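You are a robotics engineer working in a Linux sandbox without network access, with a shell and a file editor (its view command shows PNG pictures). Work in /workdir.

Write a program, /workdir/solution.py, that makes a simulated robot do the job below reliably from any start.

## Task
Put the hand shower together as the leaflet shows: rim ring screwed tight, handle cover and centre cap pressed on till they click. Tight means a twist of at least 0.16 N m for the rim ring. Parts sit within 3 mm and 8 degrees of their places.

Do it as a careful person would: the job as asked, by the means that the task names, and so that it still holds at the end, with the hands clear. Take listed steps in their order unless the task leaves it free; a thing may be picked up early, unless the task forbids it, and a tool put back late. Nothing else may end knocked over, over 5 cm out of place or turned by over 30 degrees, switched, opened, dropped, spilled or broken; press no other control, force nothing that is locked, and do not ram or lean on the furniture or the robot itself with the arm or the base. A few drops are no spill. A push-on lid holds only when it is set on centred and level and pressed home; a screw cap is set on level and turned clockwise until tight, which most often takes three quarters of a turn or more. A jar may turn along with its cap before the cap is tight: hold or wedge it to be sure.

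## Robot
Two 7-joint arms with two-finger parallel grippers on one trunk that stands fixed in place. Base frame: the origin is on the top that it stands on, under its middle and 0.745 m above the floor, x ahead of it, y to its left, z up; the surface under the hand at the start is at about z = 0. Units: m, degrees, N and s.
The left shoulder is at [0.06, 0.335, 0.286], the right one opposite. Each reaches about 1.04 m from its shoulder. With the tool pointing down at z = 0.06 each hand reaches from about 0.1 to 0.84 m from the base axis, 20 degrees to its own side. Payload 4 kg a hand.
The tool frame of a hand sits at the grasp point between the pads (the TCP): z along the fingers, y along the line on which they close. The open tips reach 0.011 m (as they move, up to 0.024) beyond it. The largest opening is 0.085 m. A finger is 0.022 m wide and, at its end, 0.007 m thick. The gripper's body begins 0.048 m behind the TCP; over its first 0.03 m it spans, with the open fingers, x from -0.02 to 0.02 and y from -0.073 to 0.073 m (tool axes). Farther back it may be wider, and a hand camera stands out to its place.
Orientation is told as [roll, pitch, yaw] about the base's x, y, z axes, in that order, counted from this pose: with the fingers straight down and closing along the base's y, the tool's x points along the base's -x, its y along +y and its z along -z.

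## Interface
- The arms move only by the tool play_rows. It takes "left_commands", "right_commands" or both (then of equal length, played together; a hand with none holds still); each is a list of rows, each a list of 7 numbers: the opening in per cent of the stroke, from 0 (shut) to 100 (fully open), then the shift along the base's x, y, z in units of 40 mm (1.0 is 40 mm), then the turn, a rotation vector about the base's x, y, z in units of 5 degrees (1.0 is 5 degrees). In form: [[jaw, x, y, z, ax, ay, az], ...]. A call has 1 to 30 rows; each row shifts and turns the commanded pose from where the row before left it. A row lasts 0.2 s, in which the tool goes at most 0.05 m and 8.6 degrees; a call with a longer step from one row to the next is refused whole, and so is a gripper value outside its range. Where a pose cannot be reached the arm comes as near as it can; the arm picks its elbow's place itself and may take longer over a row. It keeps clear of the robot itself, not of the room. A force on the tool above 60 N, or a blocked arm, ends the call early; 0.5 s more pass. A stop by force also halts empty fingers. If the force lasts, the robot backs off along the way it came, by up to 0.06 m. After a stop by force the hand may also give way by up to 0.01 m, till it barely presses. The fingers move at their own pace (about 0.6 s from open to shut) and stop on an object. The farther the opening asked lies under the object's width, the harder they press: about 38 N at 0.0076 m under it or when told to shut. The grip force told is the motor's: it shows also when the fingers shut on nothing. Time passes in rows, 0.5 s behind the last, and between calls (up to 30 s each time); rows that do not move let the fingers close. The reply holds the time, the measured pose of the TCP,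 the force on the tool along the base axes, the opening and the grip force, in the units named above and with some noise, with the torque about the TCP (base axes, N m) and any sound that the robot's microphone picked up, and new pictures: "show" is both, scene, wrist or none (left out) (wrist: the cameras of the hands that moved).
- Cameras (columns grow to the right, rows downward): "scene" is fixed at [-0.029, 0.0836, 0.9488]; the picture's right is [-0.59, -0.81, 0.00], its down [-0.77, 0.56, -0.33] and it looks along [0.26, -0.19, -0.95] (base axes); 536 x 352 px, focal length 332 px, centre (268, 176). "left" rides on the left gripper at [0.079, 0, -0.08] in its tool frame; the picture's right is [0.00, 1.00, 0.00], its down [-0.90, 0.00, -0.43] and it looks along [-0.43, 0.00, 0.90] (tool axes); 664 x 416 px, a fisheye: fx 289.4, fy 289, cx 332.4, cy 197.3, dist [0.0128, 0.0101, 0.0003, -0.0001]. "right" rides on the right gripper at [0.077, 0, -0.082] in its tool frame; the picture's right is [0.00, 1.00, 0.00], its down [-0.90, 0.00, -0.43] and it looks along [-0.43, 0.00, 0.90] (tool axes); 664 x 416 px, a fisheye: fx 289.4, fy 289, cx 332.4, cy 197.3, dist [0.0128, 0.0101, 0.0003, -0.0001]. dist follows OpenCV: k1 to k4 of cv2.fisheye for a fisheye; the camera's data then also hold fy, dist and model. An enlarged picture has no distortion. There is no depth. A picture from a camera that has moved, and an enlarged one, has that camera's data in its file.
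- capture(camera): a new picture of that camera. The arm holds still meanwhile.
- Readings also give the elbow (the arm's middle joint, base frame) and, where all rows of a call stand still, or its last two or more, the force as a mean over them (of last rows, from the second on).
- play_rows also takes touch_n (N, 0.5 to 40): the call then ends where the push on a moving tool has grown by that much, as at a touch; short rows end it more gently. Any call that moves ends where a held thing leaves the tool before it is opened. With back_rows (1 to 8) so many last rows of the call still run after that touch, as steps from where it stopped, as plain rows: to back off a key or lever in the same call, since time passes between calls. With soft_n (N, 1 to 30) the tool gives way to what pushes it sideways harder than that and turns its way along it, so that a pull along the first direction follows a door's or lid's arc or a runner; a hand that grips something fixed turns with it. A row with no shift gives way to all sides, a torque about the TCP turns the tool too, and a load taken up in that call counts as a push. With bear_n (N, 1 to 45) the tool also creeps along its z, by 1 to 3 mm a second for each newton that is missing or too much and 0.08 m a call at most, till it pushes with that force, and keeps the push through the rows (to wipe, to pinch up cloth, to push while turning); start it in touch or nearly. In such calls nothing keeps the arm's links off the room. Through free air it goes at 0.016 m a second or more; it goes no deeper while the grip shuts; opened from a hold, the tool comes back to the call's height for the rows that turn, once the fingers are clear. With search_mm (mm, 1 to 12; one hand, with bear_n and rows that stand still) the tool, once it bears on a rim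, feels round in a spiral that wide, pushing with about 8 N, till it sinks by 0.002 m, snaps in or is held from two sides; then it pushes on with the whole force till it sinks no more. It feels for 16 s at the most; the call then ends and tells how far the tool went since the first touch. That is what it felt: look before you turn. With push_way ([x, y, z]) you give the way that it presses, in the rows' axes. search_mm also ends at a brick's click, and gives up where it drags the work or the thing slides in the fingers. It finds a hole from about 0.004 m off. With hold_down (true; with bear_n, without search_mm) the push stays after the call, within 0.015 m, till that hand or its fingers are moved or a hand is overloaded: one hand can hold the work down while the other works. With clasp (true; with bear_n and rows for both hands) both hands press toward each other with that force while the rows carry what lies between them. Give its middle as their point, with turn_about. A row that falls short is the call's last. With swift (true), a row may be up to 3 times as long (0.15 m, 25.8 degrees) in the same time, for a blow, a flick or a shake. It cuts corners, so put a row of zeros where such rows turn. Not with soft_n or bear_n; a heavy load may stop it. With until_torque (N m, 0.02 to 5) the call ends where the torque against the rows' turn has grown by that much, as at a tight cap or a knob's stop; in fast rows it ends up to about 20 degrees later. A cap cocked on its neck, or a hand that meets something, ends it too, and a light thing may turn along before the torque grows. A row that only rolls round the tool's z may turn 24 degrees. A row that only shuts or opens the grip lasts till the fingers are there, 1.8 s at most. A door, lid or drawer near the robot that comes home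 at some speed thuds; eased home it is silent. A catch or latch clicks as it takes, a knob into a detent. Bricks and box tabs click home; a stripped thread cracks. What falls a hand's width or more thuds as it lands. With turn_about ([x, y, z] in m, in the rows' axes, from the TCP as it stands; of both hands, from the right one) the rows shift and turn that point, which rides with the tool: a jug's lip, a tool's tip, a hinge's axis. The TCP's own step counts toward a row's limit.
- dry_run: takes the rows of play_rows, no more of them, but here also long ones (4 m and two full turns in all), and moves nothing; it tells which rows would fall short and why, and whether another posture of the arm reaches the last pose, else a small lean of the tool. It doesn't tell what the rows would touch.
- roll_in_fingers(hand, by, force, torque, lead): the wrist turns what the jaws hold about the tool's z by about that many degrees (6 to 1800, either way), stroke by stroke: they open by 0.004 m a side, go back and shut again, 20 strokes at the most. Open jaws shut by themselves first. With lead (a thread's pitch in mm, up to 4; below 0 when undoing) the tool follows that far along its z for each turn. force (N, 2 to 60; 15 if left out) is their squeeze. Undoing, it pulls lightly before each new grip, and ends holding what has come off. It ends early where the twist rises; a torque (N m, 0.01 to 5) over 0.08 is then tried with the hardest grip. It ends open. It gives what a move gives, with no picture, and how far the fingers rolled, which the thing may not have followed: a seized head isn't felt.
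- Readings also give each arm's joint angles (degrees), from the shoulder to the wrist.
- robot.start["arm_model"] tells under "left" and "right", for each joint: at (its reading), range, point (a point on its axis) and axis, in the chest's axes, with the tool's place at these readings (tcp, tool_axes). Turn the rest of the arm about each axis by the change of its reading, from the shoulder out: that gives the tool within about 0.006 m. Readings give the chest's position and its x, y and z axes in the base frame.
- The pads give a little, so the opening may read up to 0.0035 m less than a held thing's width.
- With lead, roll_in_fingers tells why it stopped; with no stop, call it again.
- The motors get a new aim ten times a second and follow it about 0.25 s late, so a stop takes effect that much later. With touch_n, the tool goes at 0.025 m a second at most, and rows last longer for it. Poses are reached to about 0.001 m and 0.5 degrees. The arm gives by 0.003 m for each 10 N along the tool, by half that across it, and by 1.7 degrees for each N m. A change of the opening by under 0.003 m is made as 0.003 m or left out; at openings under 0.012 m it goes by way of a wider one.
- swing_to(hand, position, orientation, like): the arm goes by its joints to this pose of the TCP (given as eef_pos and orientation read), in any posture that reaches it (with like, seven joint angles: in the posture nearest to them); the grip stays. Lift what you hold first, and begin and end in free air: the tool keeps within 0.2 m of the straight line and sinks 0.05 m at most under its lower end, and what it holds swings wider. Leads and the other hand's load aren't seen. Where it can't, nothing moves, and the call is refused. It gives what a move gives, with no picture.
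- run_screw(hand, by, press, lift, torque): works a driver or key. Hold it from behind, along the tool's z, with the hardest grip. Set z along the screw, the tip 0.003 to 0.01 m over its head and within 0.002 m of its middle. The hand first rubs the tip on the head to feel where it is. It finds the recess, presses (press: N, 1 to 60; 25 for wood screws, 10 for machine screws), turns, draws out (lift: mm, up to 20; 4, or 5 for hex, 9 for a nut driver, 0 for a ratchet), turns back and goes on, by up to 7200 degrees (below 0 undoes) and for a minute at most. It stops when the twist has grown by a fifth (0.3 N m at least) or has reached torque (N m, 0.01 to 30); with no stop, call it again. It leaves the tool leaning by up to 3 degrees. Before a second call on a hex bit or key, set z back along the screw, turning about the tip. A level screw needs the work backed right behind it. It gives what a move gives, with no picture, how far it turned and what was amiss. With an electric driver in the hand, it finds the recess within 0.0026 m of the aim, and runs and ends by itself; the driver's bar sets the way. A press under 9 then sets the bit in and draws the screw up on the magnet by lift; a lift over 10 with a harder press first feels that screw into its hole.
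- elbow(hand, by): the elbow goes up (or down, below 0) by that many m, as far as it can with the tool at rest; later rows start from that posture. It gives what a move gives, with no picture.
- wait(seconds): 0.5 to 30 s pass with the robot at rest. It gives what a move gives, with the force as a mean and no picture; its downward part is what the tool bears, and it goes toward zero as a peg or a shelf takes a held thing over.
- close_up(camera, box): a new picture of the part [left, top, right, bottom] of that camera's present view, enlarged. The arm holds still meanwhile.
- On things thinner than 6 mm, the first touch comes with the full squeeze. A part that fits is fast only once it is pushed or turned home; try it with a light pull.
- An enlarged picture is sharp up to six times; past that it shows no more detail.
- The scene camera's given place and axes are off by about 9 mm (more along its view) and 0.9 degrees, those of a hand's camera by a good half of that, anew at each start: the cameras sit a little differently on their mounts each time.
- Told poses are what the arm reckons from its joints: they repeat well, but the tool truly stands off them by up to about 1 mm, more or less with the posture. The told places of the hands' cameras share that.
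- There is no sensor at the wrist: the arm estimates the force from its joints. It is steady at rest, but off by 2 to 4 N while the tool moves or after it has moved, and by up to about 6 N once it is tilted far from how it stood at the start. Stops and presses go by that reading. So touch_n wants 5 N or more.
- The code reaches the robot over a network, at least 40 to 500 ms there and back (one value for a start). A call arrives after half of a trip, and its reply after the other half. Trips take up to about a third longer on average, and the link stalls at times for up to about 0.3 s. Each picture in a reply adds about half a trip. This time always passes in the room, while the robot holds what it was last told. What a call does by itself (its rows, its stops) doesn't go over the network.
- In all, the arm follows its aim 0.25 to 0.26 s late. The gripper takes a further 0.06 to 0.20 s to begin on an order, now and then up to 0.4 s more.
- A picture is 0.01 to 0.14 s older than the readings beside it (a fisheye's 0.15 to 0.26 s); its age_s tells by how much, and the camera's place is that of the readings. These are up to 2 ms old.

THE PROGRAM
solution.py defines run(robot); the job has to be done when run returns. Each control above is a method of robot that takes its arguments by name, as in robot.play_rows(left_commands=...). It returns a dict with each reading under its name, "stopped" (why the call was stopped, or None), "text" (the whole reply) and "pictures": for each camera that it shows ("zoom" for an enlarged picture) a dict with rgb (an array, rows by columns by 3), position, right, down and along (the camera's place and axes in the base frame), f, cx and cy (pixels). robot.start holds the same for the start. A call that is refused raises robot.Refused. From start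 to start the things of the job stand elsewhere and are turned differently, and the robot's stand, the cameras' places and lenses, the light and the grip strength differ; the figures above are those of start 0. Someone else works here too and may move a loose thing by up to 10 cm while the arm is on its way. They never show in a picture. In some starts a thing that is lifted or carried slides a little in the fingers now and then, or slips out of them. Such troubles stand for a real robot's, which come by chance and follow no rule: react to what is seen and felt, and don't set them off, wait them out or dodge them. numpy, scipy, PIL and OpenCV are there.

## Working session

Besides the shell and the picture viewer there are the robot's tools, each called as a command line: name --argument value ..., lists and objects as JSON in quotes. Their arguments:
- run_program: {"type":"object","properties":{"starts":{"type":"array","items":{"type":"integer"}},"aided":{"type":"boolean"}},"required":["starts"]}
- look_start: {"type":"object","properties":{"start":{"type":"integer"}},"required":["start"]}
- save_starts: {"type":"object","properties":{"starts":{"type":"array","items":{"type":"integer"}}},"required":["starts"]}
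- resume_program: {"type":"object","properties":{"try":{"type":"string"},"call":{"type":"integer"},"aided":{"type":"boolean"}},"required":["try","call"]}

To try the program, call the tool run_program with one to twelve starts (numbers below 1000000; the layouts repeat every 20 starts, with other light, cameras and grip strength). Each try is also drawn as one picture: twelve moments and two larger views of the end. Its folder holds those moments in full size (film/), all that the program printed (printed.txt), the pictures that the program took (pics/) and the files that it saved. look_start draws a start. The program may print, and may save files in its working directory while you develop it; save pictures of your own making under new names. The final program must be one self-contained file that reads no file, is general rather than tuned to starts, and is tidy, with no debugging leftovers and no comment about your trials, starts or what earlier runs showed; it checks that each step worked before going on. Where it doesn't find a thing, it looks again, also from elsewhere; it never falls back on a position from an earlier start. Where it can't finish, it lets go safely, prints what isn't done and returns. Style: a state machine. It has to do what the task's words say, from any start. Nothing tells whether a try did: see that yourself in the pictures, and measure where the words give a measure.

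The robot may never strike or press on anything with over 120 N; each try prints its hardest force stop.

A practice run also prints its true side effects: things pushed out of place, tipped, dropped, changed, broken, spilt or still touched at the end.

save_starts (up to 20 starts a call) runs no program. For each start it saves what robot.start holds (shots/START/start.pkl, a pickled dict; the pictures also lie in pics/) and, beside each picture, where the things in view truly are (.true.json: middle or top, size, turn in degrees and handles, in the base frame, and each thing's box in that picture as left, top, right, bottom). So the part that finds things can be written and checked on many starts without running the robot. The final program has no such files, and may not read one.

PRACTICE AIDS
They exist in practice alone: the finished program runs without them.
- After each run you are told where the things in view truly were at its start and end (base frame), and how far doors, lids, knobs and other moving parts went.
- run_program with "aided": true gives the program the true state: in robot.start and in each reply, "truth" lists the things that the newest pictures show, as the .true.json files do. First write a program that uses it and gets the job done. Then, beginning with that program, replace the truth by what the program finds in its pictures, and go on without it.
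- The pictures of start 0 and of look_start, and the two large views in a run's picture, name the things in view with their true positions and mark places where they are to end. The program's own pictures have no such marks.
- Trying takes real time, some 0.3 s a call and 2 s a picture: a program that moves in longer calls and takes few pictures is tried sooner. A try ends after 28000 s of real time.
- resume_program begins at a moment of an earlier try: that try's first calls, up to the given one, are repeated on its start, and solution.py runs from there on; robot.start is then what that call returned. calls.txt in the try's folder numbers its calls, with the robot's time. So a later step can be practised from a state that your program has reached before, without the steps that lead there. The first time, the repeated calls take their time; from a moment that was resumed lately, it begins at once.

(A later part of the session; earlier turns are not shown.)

```bash
cd /workdir && cat src/70_job.py
```

```text
# ---------------------------------------------------------------- the job

class State(Enum):
    FIND_BOARD = auto()
    SURVEY = auto()
    APPROACH = auto()
    PICK = auto()
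    SET_ASIDE = auto()
    ALIGN = auto()
    INSERT = auto()
    TIGHTEN = auto()
    PRESS = auto()
    CHECK = auto()
    RECOVER = auto()
    FINISH = auto()


class Trouble(Exception):
    """A step did not go as it should."""


TROUBLE_LIMIT = 14
VISIT_LIMIT = 150


class Job:
    """One method for each state; each returns the state that follows."""

    def __init__(self, robot):
        self.robot = robot
        self.hands = [Hand(robot, 'left'), Hand(robot, 'right')]
        self.hand = self.hands[0]
        self.todo = list(PARTS)
        self.body = None        # the cup's rim, with the board's axes
        self.seat = None        # where the present part belongs
        self.lying = {}         # where each loose part was last seen
        self.grasp = None
        self.held = None        # the held part's pose in the tool's frame
        self.held_gap = 0.0
        self.looks = 0
        self.begin_part()

    def begin_part(self):
        self.visits = self.troubles = self.misses = 0
        self.refuted = []       # places where the part was thought to lie and didn't
        self.blocked = []       # grasps that didn't work
        self.taken = []         # places where something stood in the way

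    def run(self):
        state = State.FIND_BOARD
        while state is not State.FINISH:
            self.visits += 1
            try:
                state = getattr(self, state.name.lower())()
            except (Trouble, self.robot.Refused) as trouble:
                print(f'{self.kind.name}: {trouble}')
                self.troubles += 1
                state = State.RECOVER
            if self.troubles > TROUBLE_LIMIT or self.visits > VISIT_LIMIT:
                state = State.FINISH
        self.finish()

    # -- what is known

    @property
    def kind(self):
        return self.todo[0]

    @property
    def board(self):
        return Pose.flat(self.body.xy(*np.negative(CUP_ON_BOARD)), 0.0, self.body.yaw)

    @property
    def cup_shape(self):
        return OPEN_CUP if RING in self.todo else RINGED_CUP

    def seat_xy(self):
        return self.body.xy(*CHANNEL_ON_BODY) if self.kind.long else self.body.centre[:2]

    def seat_heading(self, hand, xy):
        """Along the handle for long parts; for round ones near the present heading, with the wrist at ease."""
        if self.kind.long:
            return min((self.body.yaw, self.body.yaw + 180), key=lambda heading: abs(hand.roll(xy, heading)))
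        return hand.azimuth(xy) + float(np.clip(hand.roll(xy, hand.heading), -45, 45))

    def seat_strain(self, hand):
        return strain(hand, self.seat_xy(), self.seat_heading(hand, self.seat_xy()))

    def obstacles(self):
        others = [stone for kind, pose in self.lying.items() if kind is not self.kind for stone in footprint(kind, pose)]
        return np.array(fixtures(self.board) + others + self.taken)

    def rests(self, xy):
        """The heights at which the present part's middle may rest level at this place."""
        if self.kind is SEAL and np.linalg.norm(xy - self.board.xy(*STAND_ON_BOARD)) < 15 * MM:
            return [SEAL_ON_STAND]
        outside = (np.abs(self.board.local(at(xy, 0.0))[:2]) - [0.29, 0.125]).max()
        floors = [BOARD_TOP] * bool(outside < 12 * MM) + [0.0] * bool(outside > -5 * MM)
        return [floor + self.kind.size[2] * MM / 2 for floor in floors]

    def holding(self):
        return self.held is not None and self.hand.gap > min(self.held_gap - 6 * MM, 0.5 * self.held_gap) > 0 or (
            self.held is not None and abs(self.hand.gap - self.held_gap) < 2 * MM)

    # -- moving

    def go(self, *place, **options):
        """A move through free air that has to arrive, with the held part still there."""
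        for _ in range(3):
            stop = self.hand.move(*place, **options)
            self.confirm_hold()
            if stop is None:
                return
            if 'left the tool' not in stop:
                break
        raise Trouble(f'the move ended early ({stop})')

    def confirm_hold(self):
        if self.held is not None and not self.holding():
            self.held = None
            raise Trouble('it slipped out of the fingers')

    def rise(self, gap=None):
        if gap is not None:
            self.hand.grip(gap)
        self.go(z=max(TRAVEL_Z, self.hand.aim[2]), step=0.02)

    def look_from(self, xy, z, heading, **options):
        """Brings the hand to rest as near to this viewpoint as the arm allows."""
        far = min(REACH[1], np.sqrt(0.72 ** 2 - (z + 0.03) ** 2))
        self.go(self.hand.within(xy, REACH[0] + 0.01, far), z, heading, rest=2, **options)

    def use(self, hand):
        """Makes this the working hand, with the other one out of the way and its camera calibrated."""
        if hand is not self.hand or hand.parked:
            self.hand.park()
            self.hand = hand
            hand.swing(hand.within(self.body.centre, far=0.6), hand.azimuth(self.body.centre))
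        if hand.mount is None:
            self.calibrate()

    def calibrate(self):
        """Finds the camera's true place on the hand from views of the cup with the wrist turned."""
        hand, shape, cup = self.hand, self.cup_shape, self.body
        ahead = hand.azimuth(cup.centre)
        self.look_from(cup.centre[:2] - 0.06 * way(ahead), 0.19, ahead, gap=STROKE)
        pictures = [hand.view(cup.centre, 0.075)]
        board = np.median(pictures[0].colours(cup.carry(disc_patch(42, 60, -32))) / pictures[0].tint, axis=0)
        hand.tint = BOARD_COLOUR / (board / board.sum())
        cup = sweep(pictures, shape, along_sight(pictures[0], cup, (-10, 0, 10)), 40, 1.2)
        sight = cup.centre - pictures[0].place
        cup = Pose(cup.centre + sight * (RIM_TOP - cup.centre[2]) / sight[2], cup.turn)
        for roll in (-85, 0, 85):
            self.look_from(cup.centre[:2], 0.09, ahead + roll)
            pictures.append(hand.view(cup.centre, 0.05))
        mount, sighting = bundle(pictures, shape, cup)
        if sighting.support < 0.5:
            self.body = None
            raise Trouble('the shower body is not where the board has it')
        hand.mount, self.body = mount, sighting.pose

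    # -- the states

    def find_board(self):
        """Looks for the board from high up, and then for the body on it."""
        hand = self.hand
        for other in self.hands:
            if not other.parked:
                other.move(other.within(other.aim, far=0.6), HIGH_Z)
        next(other for other in self.hands if other is not hand).park()
        for place, heading in (((0.30, -0.05), 20.0), ((0.36, 0.12), 0.0), ((0.33, -0.16), -20.0)):
            hand.swing(hand.within(np.array(place) * [1.0, hand.sign], far=0.6), heading * hand.sign)
            hand.move(rest=2)
            picture = hand.view()
            plan = Plan([picture], Pose.flat((0.35, 0.0), BOARD_TOP), (0.55, 0.65), 5 * MM)
            score, xy, yaw = plan.search(BOARD, np.arange(0.0, 180.0, 3.0), count=1)[0]
            if score > 0.25:
                yaw += 180.0 * (way(yaw + 90) @ xy < 0)
                board = settle([picture], BOARD.shape, Pose.flat(xy, BOARD_TOP, yaw), (10, 10, 0, 0, 0, 3), (10, 5, 3)).pose
                self.body = Pose.flat(board.xy(*CUP_ON_BOARD), RIM_TOP, board.yaw)
                self.calibrate()
                return State.SURVEY if self.held is None else State.ALIGN
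        raise Trouble('the board is not in view')

    def survey(self):
        """Looks down on the whole board for the loose parts, from another place each time that one is missed."""
        self.use(self.hand)
        board, kind = self.board, self.kind
        u, v, z = ((0, -50, 0.30), (-130, -90, 0.27), (130, -90, 0.27), (0, 20, 0.34))[self.looks % 4]
        self.look_from(board.xy(u, v), z, board.yaw + 90, gap=STROKE)
        plan = Plan([self.hand.view()], Pose.flat(board.centre, 0.02, board.yaw), (0.44, 0.3), MM)
        on_board = board.local(plan.points)
        allowed = (on_board[..., 1] < 0.15) | (np.abs(on_board[..., 0]) > 0.25)
        off_cup = np.linalg.norm(plan.points[..., :2] - self.body.centre[:2], axis=2) > 22 * MM
        self.lying = {}
        for part in self.todo:
            where = allowed & off_cup
            for xy in self.refuted * (part is kind):
                where &= np.linalg.norm(plan.points[..., :2] - xy, axis=2) > 15 * MM
            score, xy, yaw = plan.search(part, board.yaw + np.arange(0.0, 180.0, 7.5) if part.long else [0.0], where, 1)[0]
            if score > (0.45 if part.shade == 'grey' else 0.18):
                self.lying[part] = Pose.flat(xy, BOARD_TOP + part.size[2] * MM / 2, yaw)
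        if kind not in self.lying:
            self.looks += 1
            raise Trouble('it is not in view')
        return State.APPROACH

    def choose_grasp(self, pose):
        kind, obstacles = self.kind, self.obstacles()
        pinch = kind is SEAL and pose.tilt < 5 and pose.centre[2] < BOARD_TOP + 4 * MM
        best = None
        for grasp in grasps(kind, pose, pinch):
            room = Grasp(grasp.xy, grasp.heading, max(grasp.tips, (pose.tilt > 10) * 13 * MM), grasp.width).clearance(obstacles)
            for hand in self.hands:
                cost = grasp.cost + crowding(room) + strain(hand, grasp.xy, grasp.heading) + min(self.seat_strain(hand), 15.0)
                cost += (wrap(grasp.heading - hand.heading) / 120) ** 2 if hand is self.hand else 5.0
                cost += sum(20.0 for old in self.blocked if old.hand is hand and np.linalg.norm(old.xy - grasp.xy) < 12 * MM
                            and abs(wrap(old.heading - grasp.heading)) < 25)
                if cost < (best.cost if best else np.inf):
                    best = Grasp(grasp.xy, grasp.heading, grasp.tips, grasp.width, cost, hand)
        if best is None:
            raise Trouble('it lies out of reach')
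        return best

    def inspect(self, guess):
        """The part's pose, from where the hand is and, unless it lies level, from a second place. None if it isn't there."""
        hand, kind = self.hand, self.kind
        picture = hand.view(guess.centre, kind.size[0] * MM / 2 + 0.028)
        level = max((fit_flat(picture, kind, Pose.flat(guess.centre, z, guess.yaw)) for z in self.rests(guess.centre[:2])),
                    key=lambda sighting: sighting.support)
        seen = likeness(picture, kind, level.pose)
        if level.support >= kind.sure and seen > 0.5:
            return level.pose
        if seen < 0.25:
            return None
        inward = self.body.centre[:2] - hand.aim[:2]
        aside = way(hand.heading + 90) * np.sign(way(hand.heading + 90) @ inward + 1e-9)
        self.look_from(hand.aim[:2] + 0.05 * aside - 0.02 * way(hand.heading), TRAVEL_Z + 0.01, hand.heading)
        second = hand.view(level.pose.centre, kind.size[0] * MM / 2 + 0.03)
        tilted = fit_tilted([picture, second], kind, level.pose)
        return tilted.pose if tilted.support >= 0.7 * kind.sure and likeness(second, kind, tilted.pose) > 0.5 else None

    def approach(self):
        """Goes over the part with the hand that suits it, and looks at it closely."""
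        kind = self.kind
        if kind not in self.lying:
            return State.SURVEY
        guess = self.lying[kind]
        grasp = self.choose_grasp(guess)
        self.use(grasp.hand)
        self.blocked.append(grasp)
        self.go(grasp.hand.within(guess.centre), TRAVEL_Z, grasp.heading, gap=STROKE, rest=2)
        self.blocked.pop()
        pose = self.inspect(guess)
        if pose is None:
            self.refuted.append(self.lying.pop(kind).centre[:2])
            raise Trouble('it is not where it was seen')
        self.lying[kind] = pose
        self.grasp = self.choose_grasp(pose)
        same_view = self.grasp.hand is grasp.hand and np.linalg.norm((pose.centre - guess.centre)[:2]) < 15 * MM
        return State.PICK if same_view else State.APPROACH

    def pick(self):
        hand, kind, grasp, pose = self.hand, self.kind, self.grasp, self.lying[self.kind]
        pinch, tilted = grasp.width == SEAL_WALL, pose.tilt > 10
        self.blocked.append(grasp)
        self.go(grasp.xy, TRAVEL_Z, grasp.heading, gap=grasp.opening)
        hand.arrive(grasp.xy, max(pose.centre[2] + 14 * MM, 32 * MM) + tip_length(grasp.opening))
        level = grasp.tips + tip_length(grasp.width)
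        if hand.lower(level - 3 * MM * pinch, 2 * MM) and hand.place[2] > level:
            if hand.tips > max(grasp.tips, BOARD_TOP * tilted) + 3 * MM:
                raise Trouble('the fingers met something on their way down')
            hand.move(z=hand.aim[2] + tip_length(grasp.width) - tip_length(grasp.opening))
        hand.grip(0.0)
        squashes = kind is SEAL and not pinch
        if not (hand.gap > 0.02 if squashes else abs(hand.gap - grasp.width) < min(4 * MM, grasp.width / 2)):
            raise Trouble('the fingers did not close on it')
        self.blocked.pop()
        middle = hand.tool.local(pose.centre)
        middle[1] = np.sign(middle[1]) * SEAL_WALL_RADIUS * pinch
        self.held = Pose(middle, hand.turn.inv() * pose.turn if pose.tilt > 4 else Rotation.identity())
        self.held_gap = 27 * MM if squashes else hand.gap
        self.refuted = []
        del self.lying[kind]
        self.go(z=hand.aim[2] + 27 * MM, step=0.03 if squashes else 0.01, rest=1)
        self.rise()
        fit_to_go = pose.tilt <= 4 and not squashes and np.isfinite(self.seat_strain(hand))
        return State.ALIGN if fit_to_go else State.SET_ASIDE

    def free_spot(self):
        """A clear place on the board for this hand, and also for one that reaches the seat."""
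        hand, board, obstacles = self.hand, self.board, self.obstacles()
        standing = obstacles[obstacles[:, 3] > BOARD_TOP + MM]
        radius = max(self.kind.size[0] * MM / 2, 0.042 * (self.kind is SEAL), 0.025)
        placer = min(self.hands, key=lambda other: self.seat_strain(other) + 5.0 * (other is not hand))
        options = []
        for u, v in product(range(-260, 261, 10), range(-100, 101, 10)):
            xy = board.xy(u, v)
            room = min((np.linalg.norm(standing[:, :2] - xy, axis=1) - standing[:, 2]).min(),
                       0.3 - abs(u) * MM, 0.135 - abs(v) * MM) - radius
            cost = crowding(room - 18 * MM) + 10 * np.linalg.norm(xy - hand.place[:2])
            cost += sum(4 * strain(other, xy, other.azimuth(xy)) for other in (hand, placer))
            options.append((cost, xy))
        return min(options, key=lambda option: option[0])[1]

    def set_aside(self):
        """Lays the held part level on a clear place of the board, to be taken anew."""
        hand, kind, held = self.hand, self.kind, self.held
        spot, obstacles = self.free_spot(), self.obstacles()
        width = kind.size[1] * MM if self.held_gap > 10 * MM else SEAL_WALL

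        def placed(heading):
            return Grasp(spot - about_z(heading).apply(held.centre)[:2], heading, BOARD_TOP + MM, width)

        grasp = min(map(placed, range(0, 360, 15)), key=lambda g: crowding(g.clearance(obstacles)) + 3 * sum(
            min(strain(other, g.xy, g.heading), 1.0 + 99.0 * (other is hand)) for other in self.hands))
        self.go(grasp.xy, TRAVEL_Z, grasp.heading)
        sag = kind.size[0] * MM / 2 * np.sin(np.radians(held.tilt)) + kind.size[2] * MM / 2
        level = BOARD_TOP + max(sag - held.centre[2], tip_length(hand.gap))
        self.go(z=level + 22 * MM, step=0.015)
        hand.lower(level - 8 * MM, 2 * MM)
        if hand.place[2] > level + 7 * MM:
            self.taken += stones(Pose.flat(spot, 0.0), (0, 0), (0, 0), 20, 30)
            raise Trouble('the place for it is taken')
        self.held = None
        self.lying[kind] = Pose.flat(spot, BOARD_TOP + kind.size[2] * MM / 2, grasp.heading)
        self.rise(grasp.opening)
        return State.APPROACH

    def find_seat(self, heading):
        """Looks past the held part at the place where it belongs."""
        hand, kind = self.hand, self.kind
        self.look_from(self.seat_xy() - (0.072 if kind.long else 0.055) * way(heading), TRAVEL_Z, heading)
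        if kind.long:
            guess = Pose.flat(self.seat_xy(), WALL_TOP, self.body.yaw)
            picture = hand.view(guess.centre, 0.058)
            rough = sweep([picture], CHANNEL, turned(guess, np.arange(-2, 2.1, 0.5)), 5, 0.3)
            rough = Pose(guess.carry(guess.local(rough.centre) * [0.0, 1.0, 0.0]), rough.turn)
            sighting = settle([picture], CHANNEL, rough, (0, 1, 0, 0, 0, 1), (0.7, 0.5), guess.turn)
        else:
            picture = hand.view(self.body.centre, 0.042)
            rough = sweep([picture], self.cup_shape, [self.body], 8, 0.3)
            sighting = settle([picture], self.cup_shape, rough, (1, 1, 0, 0, 0, 0), (0.5, 0.4))
        if sighting.support < 0.4:
            self.body = None
            raise Trouble('the shower body is not where it was')
        self.body = Pose(self.body.centre, sighting.pose.turn) if kind.long else sighting.pose
        self.seat = Pose(at(sighting.pose.centre, kind.seat * MM), sighting.pose.turn)

    def feel_held(self):
        """Measures how the part sits in the fingers. Returns whether it is level and held deep enough."""
        hand, kind = self.hand, self.kind
        guess = Pose(hand.tool.carry(self.held.centre), hand.turn)
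        picture = hand.view(guess.centre, kind.size[0] * MM / 2 + 0.012)
        slopes = turned(guess, (0, -8, 8, -16, 16), hand.turn.apply([0.0, 1.0, 0.0]))
        rough = sweep([picture], kind.shape, [p for s in slopes for p in along_sight(picture, s, (0, -3, 3, 6, 9))], 8, 0.8)
        free = settle([picture], kind.shape, rough, (2, 2, 3, 3 * (kind is SEAL), 6, 2 * kind.long), frame=hand.turn)
        if free.support < 0.6 * kind.sure:
            return False
        pose = free.pose
        sight = pose.centre - picture.place
        drop = guess.centre[2] - pose.centre[2]
        if abs(drop) < 2 * MM and pose.tilt < 3:
            pose = Pose.flat(pose.centre + 0.5 * sight * drop / sight[2], pose.centre[2] + 0.5 * drop, pose.yaw)
            pose = settle([picture], kind.shape, pose, (1, 1, 0, 0, 0, kind.long), (0.6, 0.5)).pose
        self.held = Pose(hand.tool.local(pose.centre), hand.turn.inv() * pose.turn)
        return pose.tilt < (3.5 if kind.long else 5) and pose.centre[2] + kind.size[2] * MM / 2 > hand.tips + 2 * MM

    def align(self):
        """Carries the part to the body, and measures both."""
        hand = self.hand
        self.find_seat(self.seat_heading(hand, self.seat_xy()))
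        return State.INSERT if self.feel_held() else State.SET_ASIDE

    def insert(self):
        """Lowers the part into its place, feeling for the way in if it catches."""
        hand, kind, seat, held = self.hand, self.kind, self.seat, self.held
        heading = hand.heading
        if kind.long:
            heading += wrap(2 * (seat.yaw - held.yaw - heading)) / 2
        xy = seat.centre[:2] - about_z(heading).apply(held.centre)[:2]
        self.go(xy, TRAVEL_Z, heading)
        hand.arrive(xy, (kind.entry + 3) * MM - held.centre[2])
        self.confirm_hold()
        bottom = max((kind.seat - 3) * MM - held.centre[2], hand.aim[2] - 30 * MM)
        hand.lower(bottom)
        self.confirm_hold()
        if hand.place[2] + held.centre[2] > kind.entered * MM:
            hand.move(rest=2, bear_n=20.0 if kind is CAP else 10.0, search_mm=3.0)
            hand.resync()
            self.confirm_hold()
        if hand.place[2] + held.centre[2] > kind.entered * MM:
            self.misses += 1
            raise Trouble('it does not go in')
        if kind is RING:
            return State.TIGHTEN
        self.held = None
        hand.snapped = hand.snapped and kind in (COVER, CAP)
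        self.rise(hand.gap + 10 * MM)
        return State.PRESS if kind in (COVER, CAP) else State.CHECK

    def tighten(self):
        """Screws the ring down till its twist rises."""
        hand, rolled = self.hand, 0.0
        self.held = None
        for _ in range(3):
            reply = self.robot.roll_in_fingers(hand=hand.side, by=1080.0, force=25.0, torque=0.4, lead=2.0)
            hand.read(reply)
            hand.resync()
            hand.jaw = min(100.0, 100.0 * hand.gap / STROKE)
            rolled += float(re.search(r'fingers rolled: (-?[\d.]+)', hand.text).group(1))
            if 'twist' in hand.text:
                self.rise()
                return State.CHECK
        raise Trouble('it does not get tight')

    def press(self):
        """Presses the part home with the shut fingers, harder step by step, till it snaps."""
        hand, kind = self.hand, self.kind
        top = (kind.seat + kind.size[2] / 2) * MM + tip_length(0.0)
        if not hand.snapped:
            self.go(self.seat.centre[:2], TRAVEL_Z, gap=0.0, rest=2)
            hand.arrive(self.seat.centre[:2], top + 9 * MM)
            hand.lower(top - 4 * MM)
            idle = hand.push
            while not hand.snapped and hand.push - idle < 50 and hand.aim[2] > top - 20 * MM:
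                if hand.move(z=hand.aim[2] - (3.0 if hand.push - idle < 35 else 1.2) * MM, step=1.5 * MM, rest=1):
                    break
            self.rise()
        if not hand.snapped:
            raise Trouble('it does not click')
        return State.CHECK

    def check(self):
        """Looks whether the part sits in its place."""
        hand, kind, seat = self.hand, self.kind, self.seat
        heading = self.seat_heading(hand, seat.centre)
        self.look_from(seat.centre[:2] - 0.045 * way(heading), TRAVEL_Z, heading, gap=STROKE)
        picture = hand.view(seat.centre, kind.size[0] * MM / 2 + 0.018)
        rough = sweep([picture], kind.shape, along_sight(picture, seat, range(-24, 4, 3)), 10, 0.8)
        sighting = settle([picture], kind.shape, rough, (2, 2, 3, 4 * (not kind.long), 4, 3 * kind.long), frame=seat.turn)
        self.report = (sighting, picture)
        self.todo.pop(0)
        self.begin_part()
        hand.snapped = False
        return State.APPROACH if self.todo else State.FINISH

    def recover(self):
        """Gets clear, and goes on from what the hand holds."""
        hand = self.hand
        if not self.holding():
            self.held = None
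            if hand.gap < STROKE - 20 * MM and not hand.parked:
                hand.grip(hand.gap + 10 * MM)
        self.rise()
        if self.body is None:
            return State.FIND_BOARD
        if self.held is not None:
            return State.ALIGN if self.misses % 2 else State.SET_ASIDE
        return State.APPROACH

    def finish(self):
        """Lets go of anything that is held, clears the hands away and tells what is not done."""
        for step in (self.rise, self.set_aside, self.hand.park):
            try:
                if step != self.set_aside or (self.holding() and self.body is not None):
                    step()
            except (Trouble, self.robot.Refused) as trouble:
                print(trouble)
        print('Not done: ' + ', '.join(kind.name for kind in self.todo) if self.todo else 'The hand shower is assembled.')


def run(robot):
    Job(robot).run()
```

```bash
cd /workdir && head -70 runs/027_start21/log.txt | cut -c1-260; cat src/50_hand.py src/60_plan.py
```

```text
[15 42s]       fit calibrate_beadc o004 c=[329.2, -130.6, 44.0] tilt=0.0 yaw=-44.3 sup=0.86
[15 42s] calibrate bead cartridge -> None | l [325.0, -130.9, 89.4] hd 25 gap 85.2 mount [-3.2, -3.1, 1.9] [-0.04, -0.14, 0.33] TRUE [524.0, -223.0, 20.0] tilt 11 yaw -129.0
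[15 42s] find_board bead cartridge -> SURVEY | l [325.0, -130.9, 89.4] hd 25 gap 85.2  TRUE [524.0, -223.0, 20.0] tilt 11 yaw -129.0
[17 48s] survey bead cartridge -> APPROACH | l [334.1, -176.1, 299.6] hd 46 gap 85.2 {'bead c': [525.0, -222.0], 'handle': [553.0, -298.0], 'swirl ': [212.0, 67.0], 'spread': [292.0, -236.0], 'nozzle': [325.0, 15.0], 'rim se': [179.0, -13.0], 'rim ri': [375.0,
[28 82s]       fit calibrate_beadc o008 c=[329.3, -130.8, 44.0] tilt=0.0 yaw=-44.3 sup=0.91
[28 82s] calibrate bead cartridge -> None | r [333.0, -124.7, 90.2] hd 122 gap 85.2 mount [2.4, 3.6, 5.4] [-0.59, -0.12, 0.33] TRUE [524.0, -223.0, 20.0] tilt 11 yaw -129.0
[30 88s]       fit approach_beadc o009 c=[524.0, -222.5, 20.5] tilt=0.0 yaw=50.8 sup=0.69
[30 88s] approach bead cartridge -> PICK | r [524.7, -223.1, 105.1] hd 53 gap 85.2 grasp right hd 51 tips 16.5 cost 5.1 TRUE [524.0, -223.0, 20.0] tilt 11 yaw -129.0
[37 100s]       lower from [510.5, -239.3, 59.1] to 41.3: touch=False at [511.1, -239.0, 42.1] tips 17.7
[40 105s] pick bead cartridge -> ALIGN | r [510.9, -239.0, 106.3] hd 51 gap 16.8 held [20.8, 0.0, -21.8] tilt 0.0 yaw 0.0 TRUE [524.0, -223.0, 84.0] tilt 11 yaw -129.0
[42 108s]       fit find_seat_beadc o010 c=[397.9, -199.4, 22.0] tilt=0.0 yaw=-44.9 sup=0.84
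[42 108s] find_seat bead cartridge -> None | r [346.5, -149.6, 105.9] hd -44 gap 16.8  TRUE [361.0, -163.0, 84.0] tilt 11 yaw 136.0
[43 108s]       fit feel_held_beadc o011 c=[360.6, -162.2, 82.5] tilt=0.1 yaw=-43.6 sup=0.58
[43 108s]       fit feel_held_beadc o011 c=[361.1, -162.7, 83.3] tilt=0.0 yaw=-43.6 sup=0.52
[43 108s] feel_held bead cartridge -> True | r [346.5, -149.6, 105.9] hd -44 gap 16.8 held [19.6, 0.8, -22.5] tilt 0.2 yaw 0.6 TRUE [361.0, -163.0, 84.0] tilt 11 yaw 136.0
[50 122s]     play_rows {'touch_n': 6.0} -> stopped in row 17 (right hand): the force on the tool changed by as much as was asked; the commanded pose now lies on the row's line, as far along as the tool got
[50 122s]       lower from [383.8, -187.0, 70.3] to 44.0: touch=True at [383.5, -186.4, 47.2] tips 22.4 part z 24.7
[52 126s] insert bead cartridge -> CHECK | r [383.5, -187.0, 105.7] hd -45 gap 26.4  TRUE [398.0, -201.0, 24.0] tilt 11 yaw 135.0
[54 128s]       fit check_beadc o012 c=[398.0, -201.2, 34.8] tilt=0.0 yaw=-44.7 sup=0.53
[54 128s] check bead cartridge -> APPROACH | r [365.4, -168.7, 105.0] hd -45 gap 85.2 seat [397.9, -199.4, 24.5] TRUE [398.0, -201.0, 24.0] tilt 11 yaw 135.0
[56 132s]       fit approach_handlec o013 c=[552.8, -299.2, 19.0] tilt=0.0 yaw=39.5 sup=1.00
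[56 132s] approach handle cover -> PICK | r [552.3, -298.8, 104.9] hd 38 gap 85.2 grasp right hd 40 tips 15.0 cost 0.7 TRUE [552.0, -299.0, 19.0] tilt 0 yaw -141.0
[63 144s]       lower from [552.8, -299.5, 56.4] to 39.3: touch=False at [553.1, -299.2, 39.2] tips 15.7
[66 148s] pick handle cover -> ALIGN | r [552.9, -299.1, 104.9] hd 40 gap 26.0 held [-0.2, 0.0, -20.6] tilt 0.0 yaw 0.0 TRUE [552.0, -300.0, 84.0] tilt 0 yaw -140.0
[68 152s]       fit find_seat_handlec o014 c=[398.0, -199.3, 22.0] tilt=0.0 yaw=-44.9 sup=0.97
[68 152s] find_seat handle cover -> None | r [345.8, -149.0, 105.2] hd -45 gap 26.0  TRUE [345.0, -149.0, 85.0] tilt 0 yaw 135.0
[69 152s]       fit feel_held_handlec o015 c=[346.0, -148.6, 83.9] tilt=0.2 yaw=-44.6 sup=0.91
[69 152s]       fit feel_held_handlec o015 c=[346.1, -148.8, 84.2] tilt=0.0 yaw=-44.6 sup=0.89
[69 152s] feel_held handle cover -> True | r [345.8, -149.0, 105.2] hd -45 gap 26.0 held [0.2, 0.4, -21.0] tilt 0.2 yaw 0.1 TRUE [346.0, -149.0, 85.0] tilt 0 yaw 135.0
[73 161s]     play_rows {'touch_n': 6.0} -> stopped in row 13 (right hand): the force on the tool changed by as much as was asked; the commanded pose now lies on the row's line, as far along as the tool got
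[73 161s]       lower from [397.6, -199.5, 66.2] to 48.0: touch=True at [398.2, -199.4, 51.9] tips 27.6 part z 30.9
[75 165s] insert handle cover -> PRESS | r [397.8, -199.6, 105.2] hd -45 gap 35.6  TRUE [398.0, -199.0, 31.0] tilt 0 yaw 135.0
[82 176s]     play_rows {'touch_n': 6.0} -> stopped in row 9 (right hand): the force on the tool changed by as much as was asked; the commanded pose now lies on the row's line, as far along as the tool got
[82 176s]       lower from [397.7, -199.2, 70.2] to 57.7: touch=True at [398.1, -199.1, 62.2] tips 37.5
[86 182s]     play_rows {} -> heard: snap
[87 184s] press handle cover -> CHECK | r [397.6, -199.2, 105.2] hd -45 gap 0.0  TRUE [398.0, -199.0, 30.0] tilt 0 yaw 135.0
[89 186s]       fit check_handlec o016 c=[398.0, -198.8, 29.8] tilt=0.2 yaw=-44.6 sup=0.99
[89 186s] check handle cover -> APPROACH | r [365.3, -167.6, 104.6] hd -45 gap 85.2 seat [398.0, -199.3, 30.0] TRUE [398.0, -199.0, 30.0] tilt 0 yaw 135.0
[91 189s]       fit approach_swirlw o017 c=[210.6, 67.1, 16.0] tilt=0.0 yaw=0.0 sup=0.83
[91 189s] approach swirl wheel -> PICK | r [211.2, 66.9, 105.1] hd 30 gap 85.2 grasp right hd 60 tips 14.8 cost 0.1 TRUE [210.0, 67.0, 16.0] tilt 0 yaw 165.0
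[98 201s]       lower from [210.6, 66.6, 52.0] to 36.8: touch=False at [210.0, 67.1, 36.1] tips 15.9
[101 206s] pick swirl wheel -> ALIGN | r [210.6, 66.9, 104.7] hd 60 gap 46.4 held [0.0, -0.0, -20.5] tilt 0.0 yaw 0.0 TRUE [211.0, 67.0, 84.0] tilt 0 yaw 165.0
[103 209s]       fit find_seat_swirlw o018 c=[329.7, -131.3, 44.0] tilt=0.0 yaw=-44.9 sup=0.94
[103 209s] find_seat swirl wheel -> None | r [300.3, -179.0, 104.8] hd 60 gap 46.4  TRUE [300.0, -179.0, 84.0] tilt 0 yaw 165.0
[104 209s]       fit feel_held_swirlw o019 c=[300.2, -179.4, 82.8] tilt=1.4 yaw=60.2 sup=0.84
[104 209s]       fit feel_held_swirlw o019 c=[300.4, -179.0, 83.6] tilt=0.0 yaw=60.2 sup=0.82
[104 209s] feel_held swirl wheel -> True | r [300.3, -179.0, 104.8] hd 60 gap 46.4 held [0.1, -0.1, -21.2] tilt 0.2 yaw -0.0 TRUE [300.0, -179.0, 84.0] tilt 0 yaw 165.0
[111 222s]     play_rows {'touch_n': 6.0} -> stopped in row 14 (right hand): the force on the tool changed by as much as was asked; the commanded pose now lies on the row's line, as far along as the tool got
[111 222s]       lower from [329.7, -130.4, 82.4] to 52.7: touch=True at [329.5, -130.9, 65.6] tips 43.7 part z 44.4
[113 225s] insert swirl wheel -> CHECK | r [330.0, -131.1, 104.9] hd 60 gap 56.0  TRUE [330.0, -131.0, 22.0] tilt 0 yaw 165.0
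[115 226s]       fit check_swirlw o020 c=[330.0, -131.0, 22.6] tilt=1.1 yaw=-44.9 sup=0.68
[115 226s] check swirl wheel -> APPROACH | r [306.5, -171.0, 104.9] hd 60 gap 85.2 seat [329.7, -131.3, 22.0] TRUE [330.0, -131.0, 22.0] tilt 0 yaw 165.0
[117 229s]       fit approach_spreaderp o021 c=[289.9, -238.0, 16.0] tilt=0.0 yaw=0.0 sup=0.98
[117 229s]       fit approach_spreaderp o021 c=[287.1, -240.2, 4.0] tilt=0.0 yaw=0.0 sup=0.40
[117 229s] approach spreader plate -> PICK | r [290.4, -236.8, 104.8] hd 40 gap 85.2 grasp right hd 30 tips 14.8 cost 1.9 TRUE [289.0, -238.0, 16.0] tilt 0 yaw 139.0
[124 240s]       lower from [290.1, -238.3, 52.1] to 36.8: touch=False at [290.2, -238.2, 36.2] tips 16.0
[127 245s] pick spreader plate -> ALIGN | r [289.8, -238.2, 105.5] hd 30 gap 46.4 held [-0.3, 0.0, -20.6] tilt 0.0 yaw 0.0 TRUE [289.0, -239.0, 85.0] tilt 0 yaw 139.0
[129 247s]       fit find_seat_spreaderp o022 c=[329.7, -131.3, 44.0] tilt=0.0 yaw=-44.9 sup=0.93
[129 247s] find_seat spreader plate -> None | r [280.4, -159.0, 104.8] hd 30 gap 46.4  TRUE [280.0, -160.0, 84.0] tilt 0 yaw 139.0
[130 247s]       fit feel_held_spreaderp o023 c=[280.2, -159.6, 83.2] tilt=0.6 yaw=30.1 sup=0.92
[130 247s]       fit feel_held_spreaderp o023 c=[280.5, -159.5, 83.7] tilt=0.0 yaw=30.1 sup=0.91
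[130 247s] feel_held spreader plate -> True | r [280.4, -159.0, 104.8] hd 30 gap 46.4 held [-0.2, -0.5, -21.1] tilt 0.1 yaw 0.0 TRUE [280.0, -160.0, 84.0] tilt 0 yaw 139.0
[137 259s]     play_rows {'touch_n': 6.0} -> stopped in row 13 (right hand): the force on the tool changed by as much as was asked; the commanded pose now lies on the row's line, as far along as the tool got
[137 259s]       lower from [330.3, -130.6, 82.2] to 52.6: touch=True at [330.6, -130.3, 65.7] tips 43.8 part z 44.6
[139 263s] insert spreader plate -> CHECK | r [330.1, -130.8, 105.3] hd 30 gap 56.0  TRUE [330.0, -131.0, 30.0] tilt 0 yaw 140.0
[141 264s]       fit check_spreaderp o024 c=[330.0, -130.3, 30.8] tilt=3.1 yaw=-44.8 sup=0.76
[141 264s] check spreader plate -> APPROACH | r [289.8, -154.5, 105.0] hd 30 gap 84.8 seat [329.7, -131.3, 30.0] TRUE [330.0, -131.0, 30.0] tilt 0 yaw 140.0
[143 268s]       fit approach_nozzlep o025 c=[323.8, 13.8, 18.0] tilt=0.0 yaw=0.0 sup=1.00
[143 268s] approach nozzle plate -> PICK | r [322.5, 15.0, 105.0] hd -20 gap 84.8 grasp right hd 340 tips 15.0 cost 0.9 TRUE [323.0, 13.0, 18.0] tilt 0 yaw -60.0
[150 279s]       lower from [324.1, 12.9, 52.0] to 37.0: touch=False at [324.3, 13.3, 36.7] tips 16.4


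# ---------------------------------------------------------------- the hands

STROKE = 85.3 * MM
REACH = (0.243, 0.715)
HIGH_Z = 0.36
TRAVEL_Z = 0.105
TOUCH = 6.0


def tip_length(gap):
    """How far the fingertips reach beyond the TCP at this opening."""
    return np.sqrt(0.0571 ** 2 - (gap / 2 - 0.0049) ** 2) - 0.0322


class Hand:
    """One arm with the tool pointing down. Its `tool` frame has x toward the camera and z up."""

    def __init__(self, robot, side):
        self.robot, self.side = robot, side
        self.sign = 1.0 if side == 'left' else -1.0
        self.shoulder = np.array([0.06, 0.335 * self.sign])
        self.jaw = 100.0
        self.snapped = False
        self.parked = False
        self.mount, self.tint = None, None
        self.read(robot.start)
        self.resync()
        self.lens = Picture(robot.start['pictures'][side])
        self.eye = self.tool.local(self.lens.place)
        self.eye_axes = self.tool.turn.inv().as_matrix() @ self.lens.axes

    def read(self, reply):
        self.text = reply['text']
        self.place = np.array(reply[self.side + '_eef_pos'], float)
        told = Rotation.from_euler('xyz', reply[self.side + '_orientation'], degrees=True)
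        self.turn = told * about_z(180.0)
        self.tool = Pose(self.place, self.turn)
        self.push = reply[self.side + '_contact_force'][2]
        self.gap = reply[self.side + '_finger_gap']
        self.snapped = self.snapped or bool(re.search(r'heard:.*(snap|click)', self.text))

    def resync(self):
        self.aim, self.aim_turn = self.place.copy(), self.turn

    @property
    def heading(self):
        return self.tool.yaw

    @property
    def tips(self):
        return self.place[2] - tip_length(self.gap)

    def span(self, xy):
        return float(np.linalg.norm(xy[:2] - self.shoulder))

    def azimuth(self, xy):
        return bearing(xy[:2] - self.shoulder)

    def roll(self, xy, heading):
        """The wrist's turn from its middle, where the camera points away from the shoulder."""
        return wrap(heading - self.azimuth(xy))

    def within(self, xy, near=REACH[0], far=REACH[1]):
        """The nearest place that lies in this band around the shoulder."""
        return self.shoulder + np.clip(self.span(xy), near, far) * way(self.azimuth(xy))

    def play(self, poses, **options):
        """Runs through (place, turn) poses, one a row. Returns why it ended early, or None."""
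        for first in range(0, len(poses), 30):
            start, rows = self.aim.copy(), []
            for place, turn in poses[first:first + 30]:
                spin = (turn * self.aim_turn.inv()).as_rotvec(degrees=True)
                rows.append([float(x) for x in (self.jaw, *((place - self.aim) / 0.04), *(spin / 5.0))])
                self.aim, self.aim_turn = np.array(place, float), turn
            reply = self.robot.play_rows(**{self.side + '_commands': rows}, **options)
            self.read(reply)
            line = self.aim - start
            if "lies on the row's line" in self.text and np.linalg.norm(line) > 0:
                line /= np.linalg.norm(line)
                self.aim = start + line * ((self.place - start) @ line)
                return reply['stopped']
            if reply['stopped'] or 'out of reach' in self.text:
                self.resync()
                return reply['stopped'] or 'out of reach'
        return None

    def move(self, xy=None, z=None, heading=None, gap=None, step=0.035, rest=0, **options):
        """A straight move that stays clear of the shoulder; the wrist turns the way that keeps it off its limit."""
        goal = at(self.aim if xy is None else xy, self.aim[2] if z is None else z)
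        if gap is not None:
            self.jaw = float(np.clip(100.0 * gap / STROKE, 0.0, 100.0))
        now = Pose(self.aim, self.aim_turn).yaw
        swing = 0.0
        if heading is not None:
            swing = (wrap(self.azimuth(goal) - self.azimuth(self.aim))
                     + self.roll(goal, heading) - self.roll(self.aim, now))
        count = int(max(1, np.ceil(np.linalg.norm(goal - self.aim) / step), np.ceil(abs(swing) / 8.0)))
        nearest = min(self.span(self.aim), self.span(goal), REACH[0] + 0.02)
        poses = []
        for share in np.arange(1, count + 1) / count:
            place = self.aim + (goal - self.aim) * share
            poses.append((at(self.within(place, nearest, np.inf), place[2]), about_z(now + swing * share)))
        return self.play(poses + poses[-1:] * rest, **options)

    def arrive(self, xy, z):
        """A short move, repeated with the remaining miss added until the hand is over the place."""
        stop = self.move(xy, z, step=0.012, rest=1)
        for _ in range(4):
            miss = xy - self.place[:2]
            if stop or np.linalg.norm(miss) < 0.25 * MM:
                break
            stop = self.move(self.aim[:2] + miss, rest=1)
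        return stop

    def lower(self, z, step=1.5 * MM):
        """Goes down to this height, or till it touches. Returns whether it touched."""
        return bool(self.move(z=z, step=step, touch_n=TOUCH))

    def grip(self, gap):
        return self.move(gap=gap, rest=3)

    def swing(self, xy, heading):
        """Goes by the joints to a high pose, with the elbow up and in the arm's own plane."""
        span, rise, upper, fore = self.span(xy), HIGH_Z + 0.0235, 0.4208, 0.3143
        far = np.hypot(span, rise)
        elbow = np.degrees(np.arccos(np.clip((far ** 2 - upper ** 2 - fore ** 2) / (2 * upper * fore), -1, 1)))
        lean = np.degrees(np.arctan2(span, rise)
                          - np.arccos(np.clip((far ** 2 + upper ** 2 - fore ** 2) / (2 * upper * far), -1, 1)))
        like = (-self.sign * self.azimuth(xy), lean, 0.0, elbow, 0.0, 180.0 - lean - elbow,
                -self.sign * self.roll(xy, heading))
        self.read(self.robot.swing_to(hand=self.side, position=[float(x) for x in at(xy, HIGH_Z)],
                                      orientation=[0.0, 0.0, float(wrap(heading + 180.0))],
                                      like=[float(q) for q in like]))
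        self.aim, self.aim_turn = at(xy, HIGH_Z), about_z(heading)
        if np.linalg.norm(self.place - self.aim) > 4 * MM:
            self.resync()
        self.parked = False

    def park(self):
        if not self.parked:
            self.move(self.within(self.aim, far=0.6), HIGH_Z)
            outward = 50.0 * self.sign
            self.swing(self.shoulder + 0.32 * way(outward), outward)
            self.parked = True

    def view(self, centre=None, radius=None):
        """A picture of the whole view, or an enlarged one of a ball in the room."""
        if centre is None:
            return Picture(self.robot.capture(camera=self.side)['pictures'][self.side], self.mount, self.tint)
        lens = self.lens
        lens.told_place, lens.told_axes = self.tool.carry(self.eye), self.turn.as_matrix() @ self.eye_axes
        lens.correct(self.mount)
        middle = lens.project(centre)
        half = max(lens.f * np.arctan(radius / np.linalg.norm(centre - lens.place)), 40.0)
        size = np.array(lens.rgb.shape[1::-1])
        low = np.clip(middle - half, 0, size - 60)
        high = np.clip(middle + half, low + 60, size)
        reply = self.robot.close_up(camera=self.side, box=[int(x) for x in (*low, *high)])
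        return Picture(reply['pictures']['zoom'], self.mount, self.tint)


# ---------------------------------------------------------------- choosing grasps

def stones(pose, start, end, radius, top):
    """Upright round obstacles as rows of (x, y, radius, top), along a line (mm) in the pose's frame."""
    count = 1 + int(np.hypot(*np.subtract(end, start)) / max(radius / 2, 4))
    return [(*pose.xy(*place), radius * MM, top * MM) for place in np.linspace(start, end, count)]


def fixtures(board):
    """The body with its pegs, the seal's stand, the cradle, the board's edge, the leaflet and the robot's columns."""
    body = Pose.flat(board.xy(*CUP_ON_BOARD), 0.0, board.yaw)
    posts = [(body, (0, 0), 31, 50), (body, (0, 0), 5, 55), (board, STAND_ON_BOARD, 28.7, 22)]
    posts += [(body, (u, side * v), 4.5, 29) for u, v in ((-21.5, 28), (21.5, 28), (143, 19)) for side in (-1, 1)]
    posts += [(board, (u, v), 3, 20) for u in (181, 248.6) for v in (54.5, 75.5)]
    posts += [(Pose.flat((0.0, 0.0), 0.0), place, 55, 1000) for place in ((0, 0), (60, 335), (60, -335))]
    found = [stone for pose, place, radius, top in posts for stone in stones(pose, place, place, radius, top)]
    found += stones(body, (30, 0), (152, 0), 14, 37)
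    for side in (-1, 1):
        found += stones(board, (-280, 115 * side), (280, 115 * side), 10, 12)
        found += stones(board, (280 * side, -115), (280 * side, 115), 10, 12)
    for height in range(20, 180, 20):
        found += stones(board, (-215, 162 + height / 2), (215, 162 + height / 2), 25, height + 10)
    return found


def footprint(kind, pose):
    length, width, height = kind.size
    half = (length - width) / 2
    return stones(pose, (-half, 0), (half, 0), width / 2 + (2 if kind.long else 0), pose.centre[2] / MM + height / 2)


@dataclass
class Grasp:
    xy: np.ndarray
    heading: float
    tips: float
    width: float
    cost: float = 0.0
    hand: Hand = None

    @property
    def opening(self):
        return self.width + (11.5 if self.width < 10 * MM else 9) * MM

    def clearance(self, obstacles):
        """The least room between the open hand and the obstacles that are high enough to meet it."""
        inner, outer = self.width / 2 / MM + 1.5, self.opening / 2 / MM
        boxes = np.array([(-11, 11, inner, outer + 7, 0), (-12, 12, inner, outer + 15, 7), (-20, 20, inner, outer + 33, 27),
                          (-40, 40, 0, 73, 66), (0, 105, 0, 40, 73)]) * MM
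        offset = obstacles[:, :2] - self.xy
        along, across = offset @ way(self.heading), np.abs(offset @ way(self.heading + 90))
        room = np.inf
        for back, front, near, far, height in boxes:
            distance = np.hypot(along - np.clip(along, back, front), across - np.clip(across, near, far))
            room = min(room, (distance - obstacles[:, 2])[obstacles[:, 3] > self.tips + height].min(initial=np.inf))
        return room


def grasps(kind, pose, pinch):
    """The ways to take a thing: by its wall, across its length, or across a level diameter."""
    xy, width, tips = pose.centre[:2], kind.size[1] * MM, pose.centre[2] - kind.depth * MM
    if pinch:
        return [Grasp(xy + side * SEAL_WALL_RADIUS * way(heading + 90), heading, pose.centre[2] - 2.3 * MM, SEAL_WALL)
                for heading in range(0, 360, 15) for side in (-1, 1)]
    if kind.long:
        axis = pose.turn.apply([MM, 0.0, 0.0])
        found = [Grasp(xy + shift * axis[:2], pose.yaw + turn, tips + shift * axis[2], width, (shift / 10) ** 2)
                 for turn in (0, 180) for shift in range(-21, 22, 7)]
    elif pose.tilt > 10:
        downhill = bearing(pose.up)
        return [Grasp(xy + 3 * MM * way(downhill), downhill + turn + skew, min(tips, pose.centre[2] - 3 * MM), width,
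                      (skew / 6) ** 2) for turn in (0, 180) for skew in (-12, 0, 12)]
    else:
        found = [Grasp(xy, heading, tips, width) for heading in range(0, 360, 10)]
    if kind.size[2] > 10 and kind is not CARTRIDGE:
        found += [Grasp(g.xy, g.heading, g.tips + 5.8 * MM, width, g.cost + 6) for g in found]
    return found


def strain(hand, xy, heading):
    """How awkward a pose is for the arm; infinite where it is out of reach."""
    span, roll = hand.span(xy), abs(hand.roll(xy, heading))
    if not REACH[0] <= span <= REACH[1] or roll > 160:
        return np.inf
    return (max(0.27 - span, 0.0, span - 0.68) / 0.015) ** 2 + (roll / 90) ** 2 + (max(roll - 120, 0.0) / 10) ** 2


def crowding(room):
    return (max(7 * MM - room, 0.0) / (2 * MM)) ** 2 + (30.0 if room < 0 else 0.0)
```

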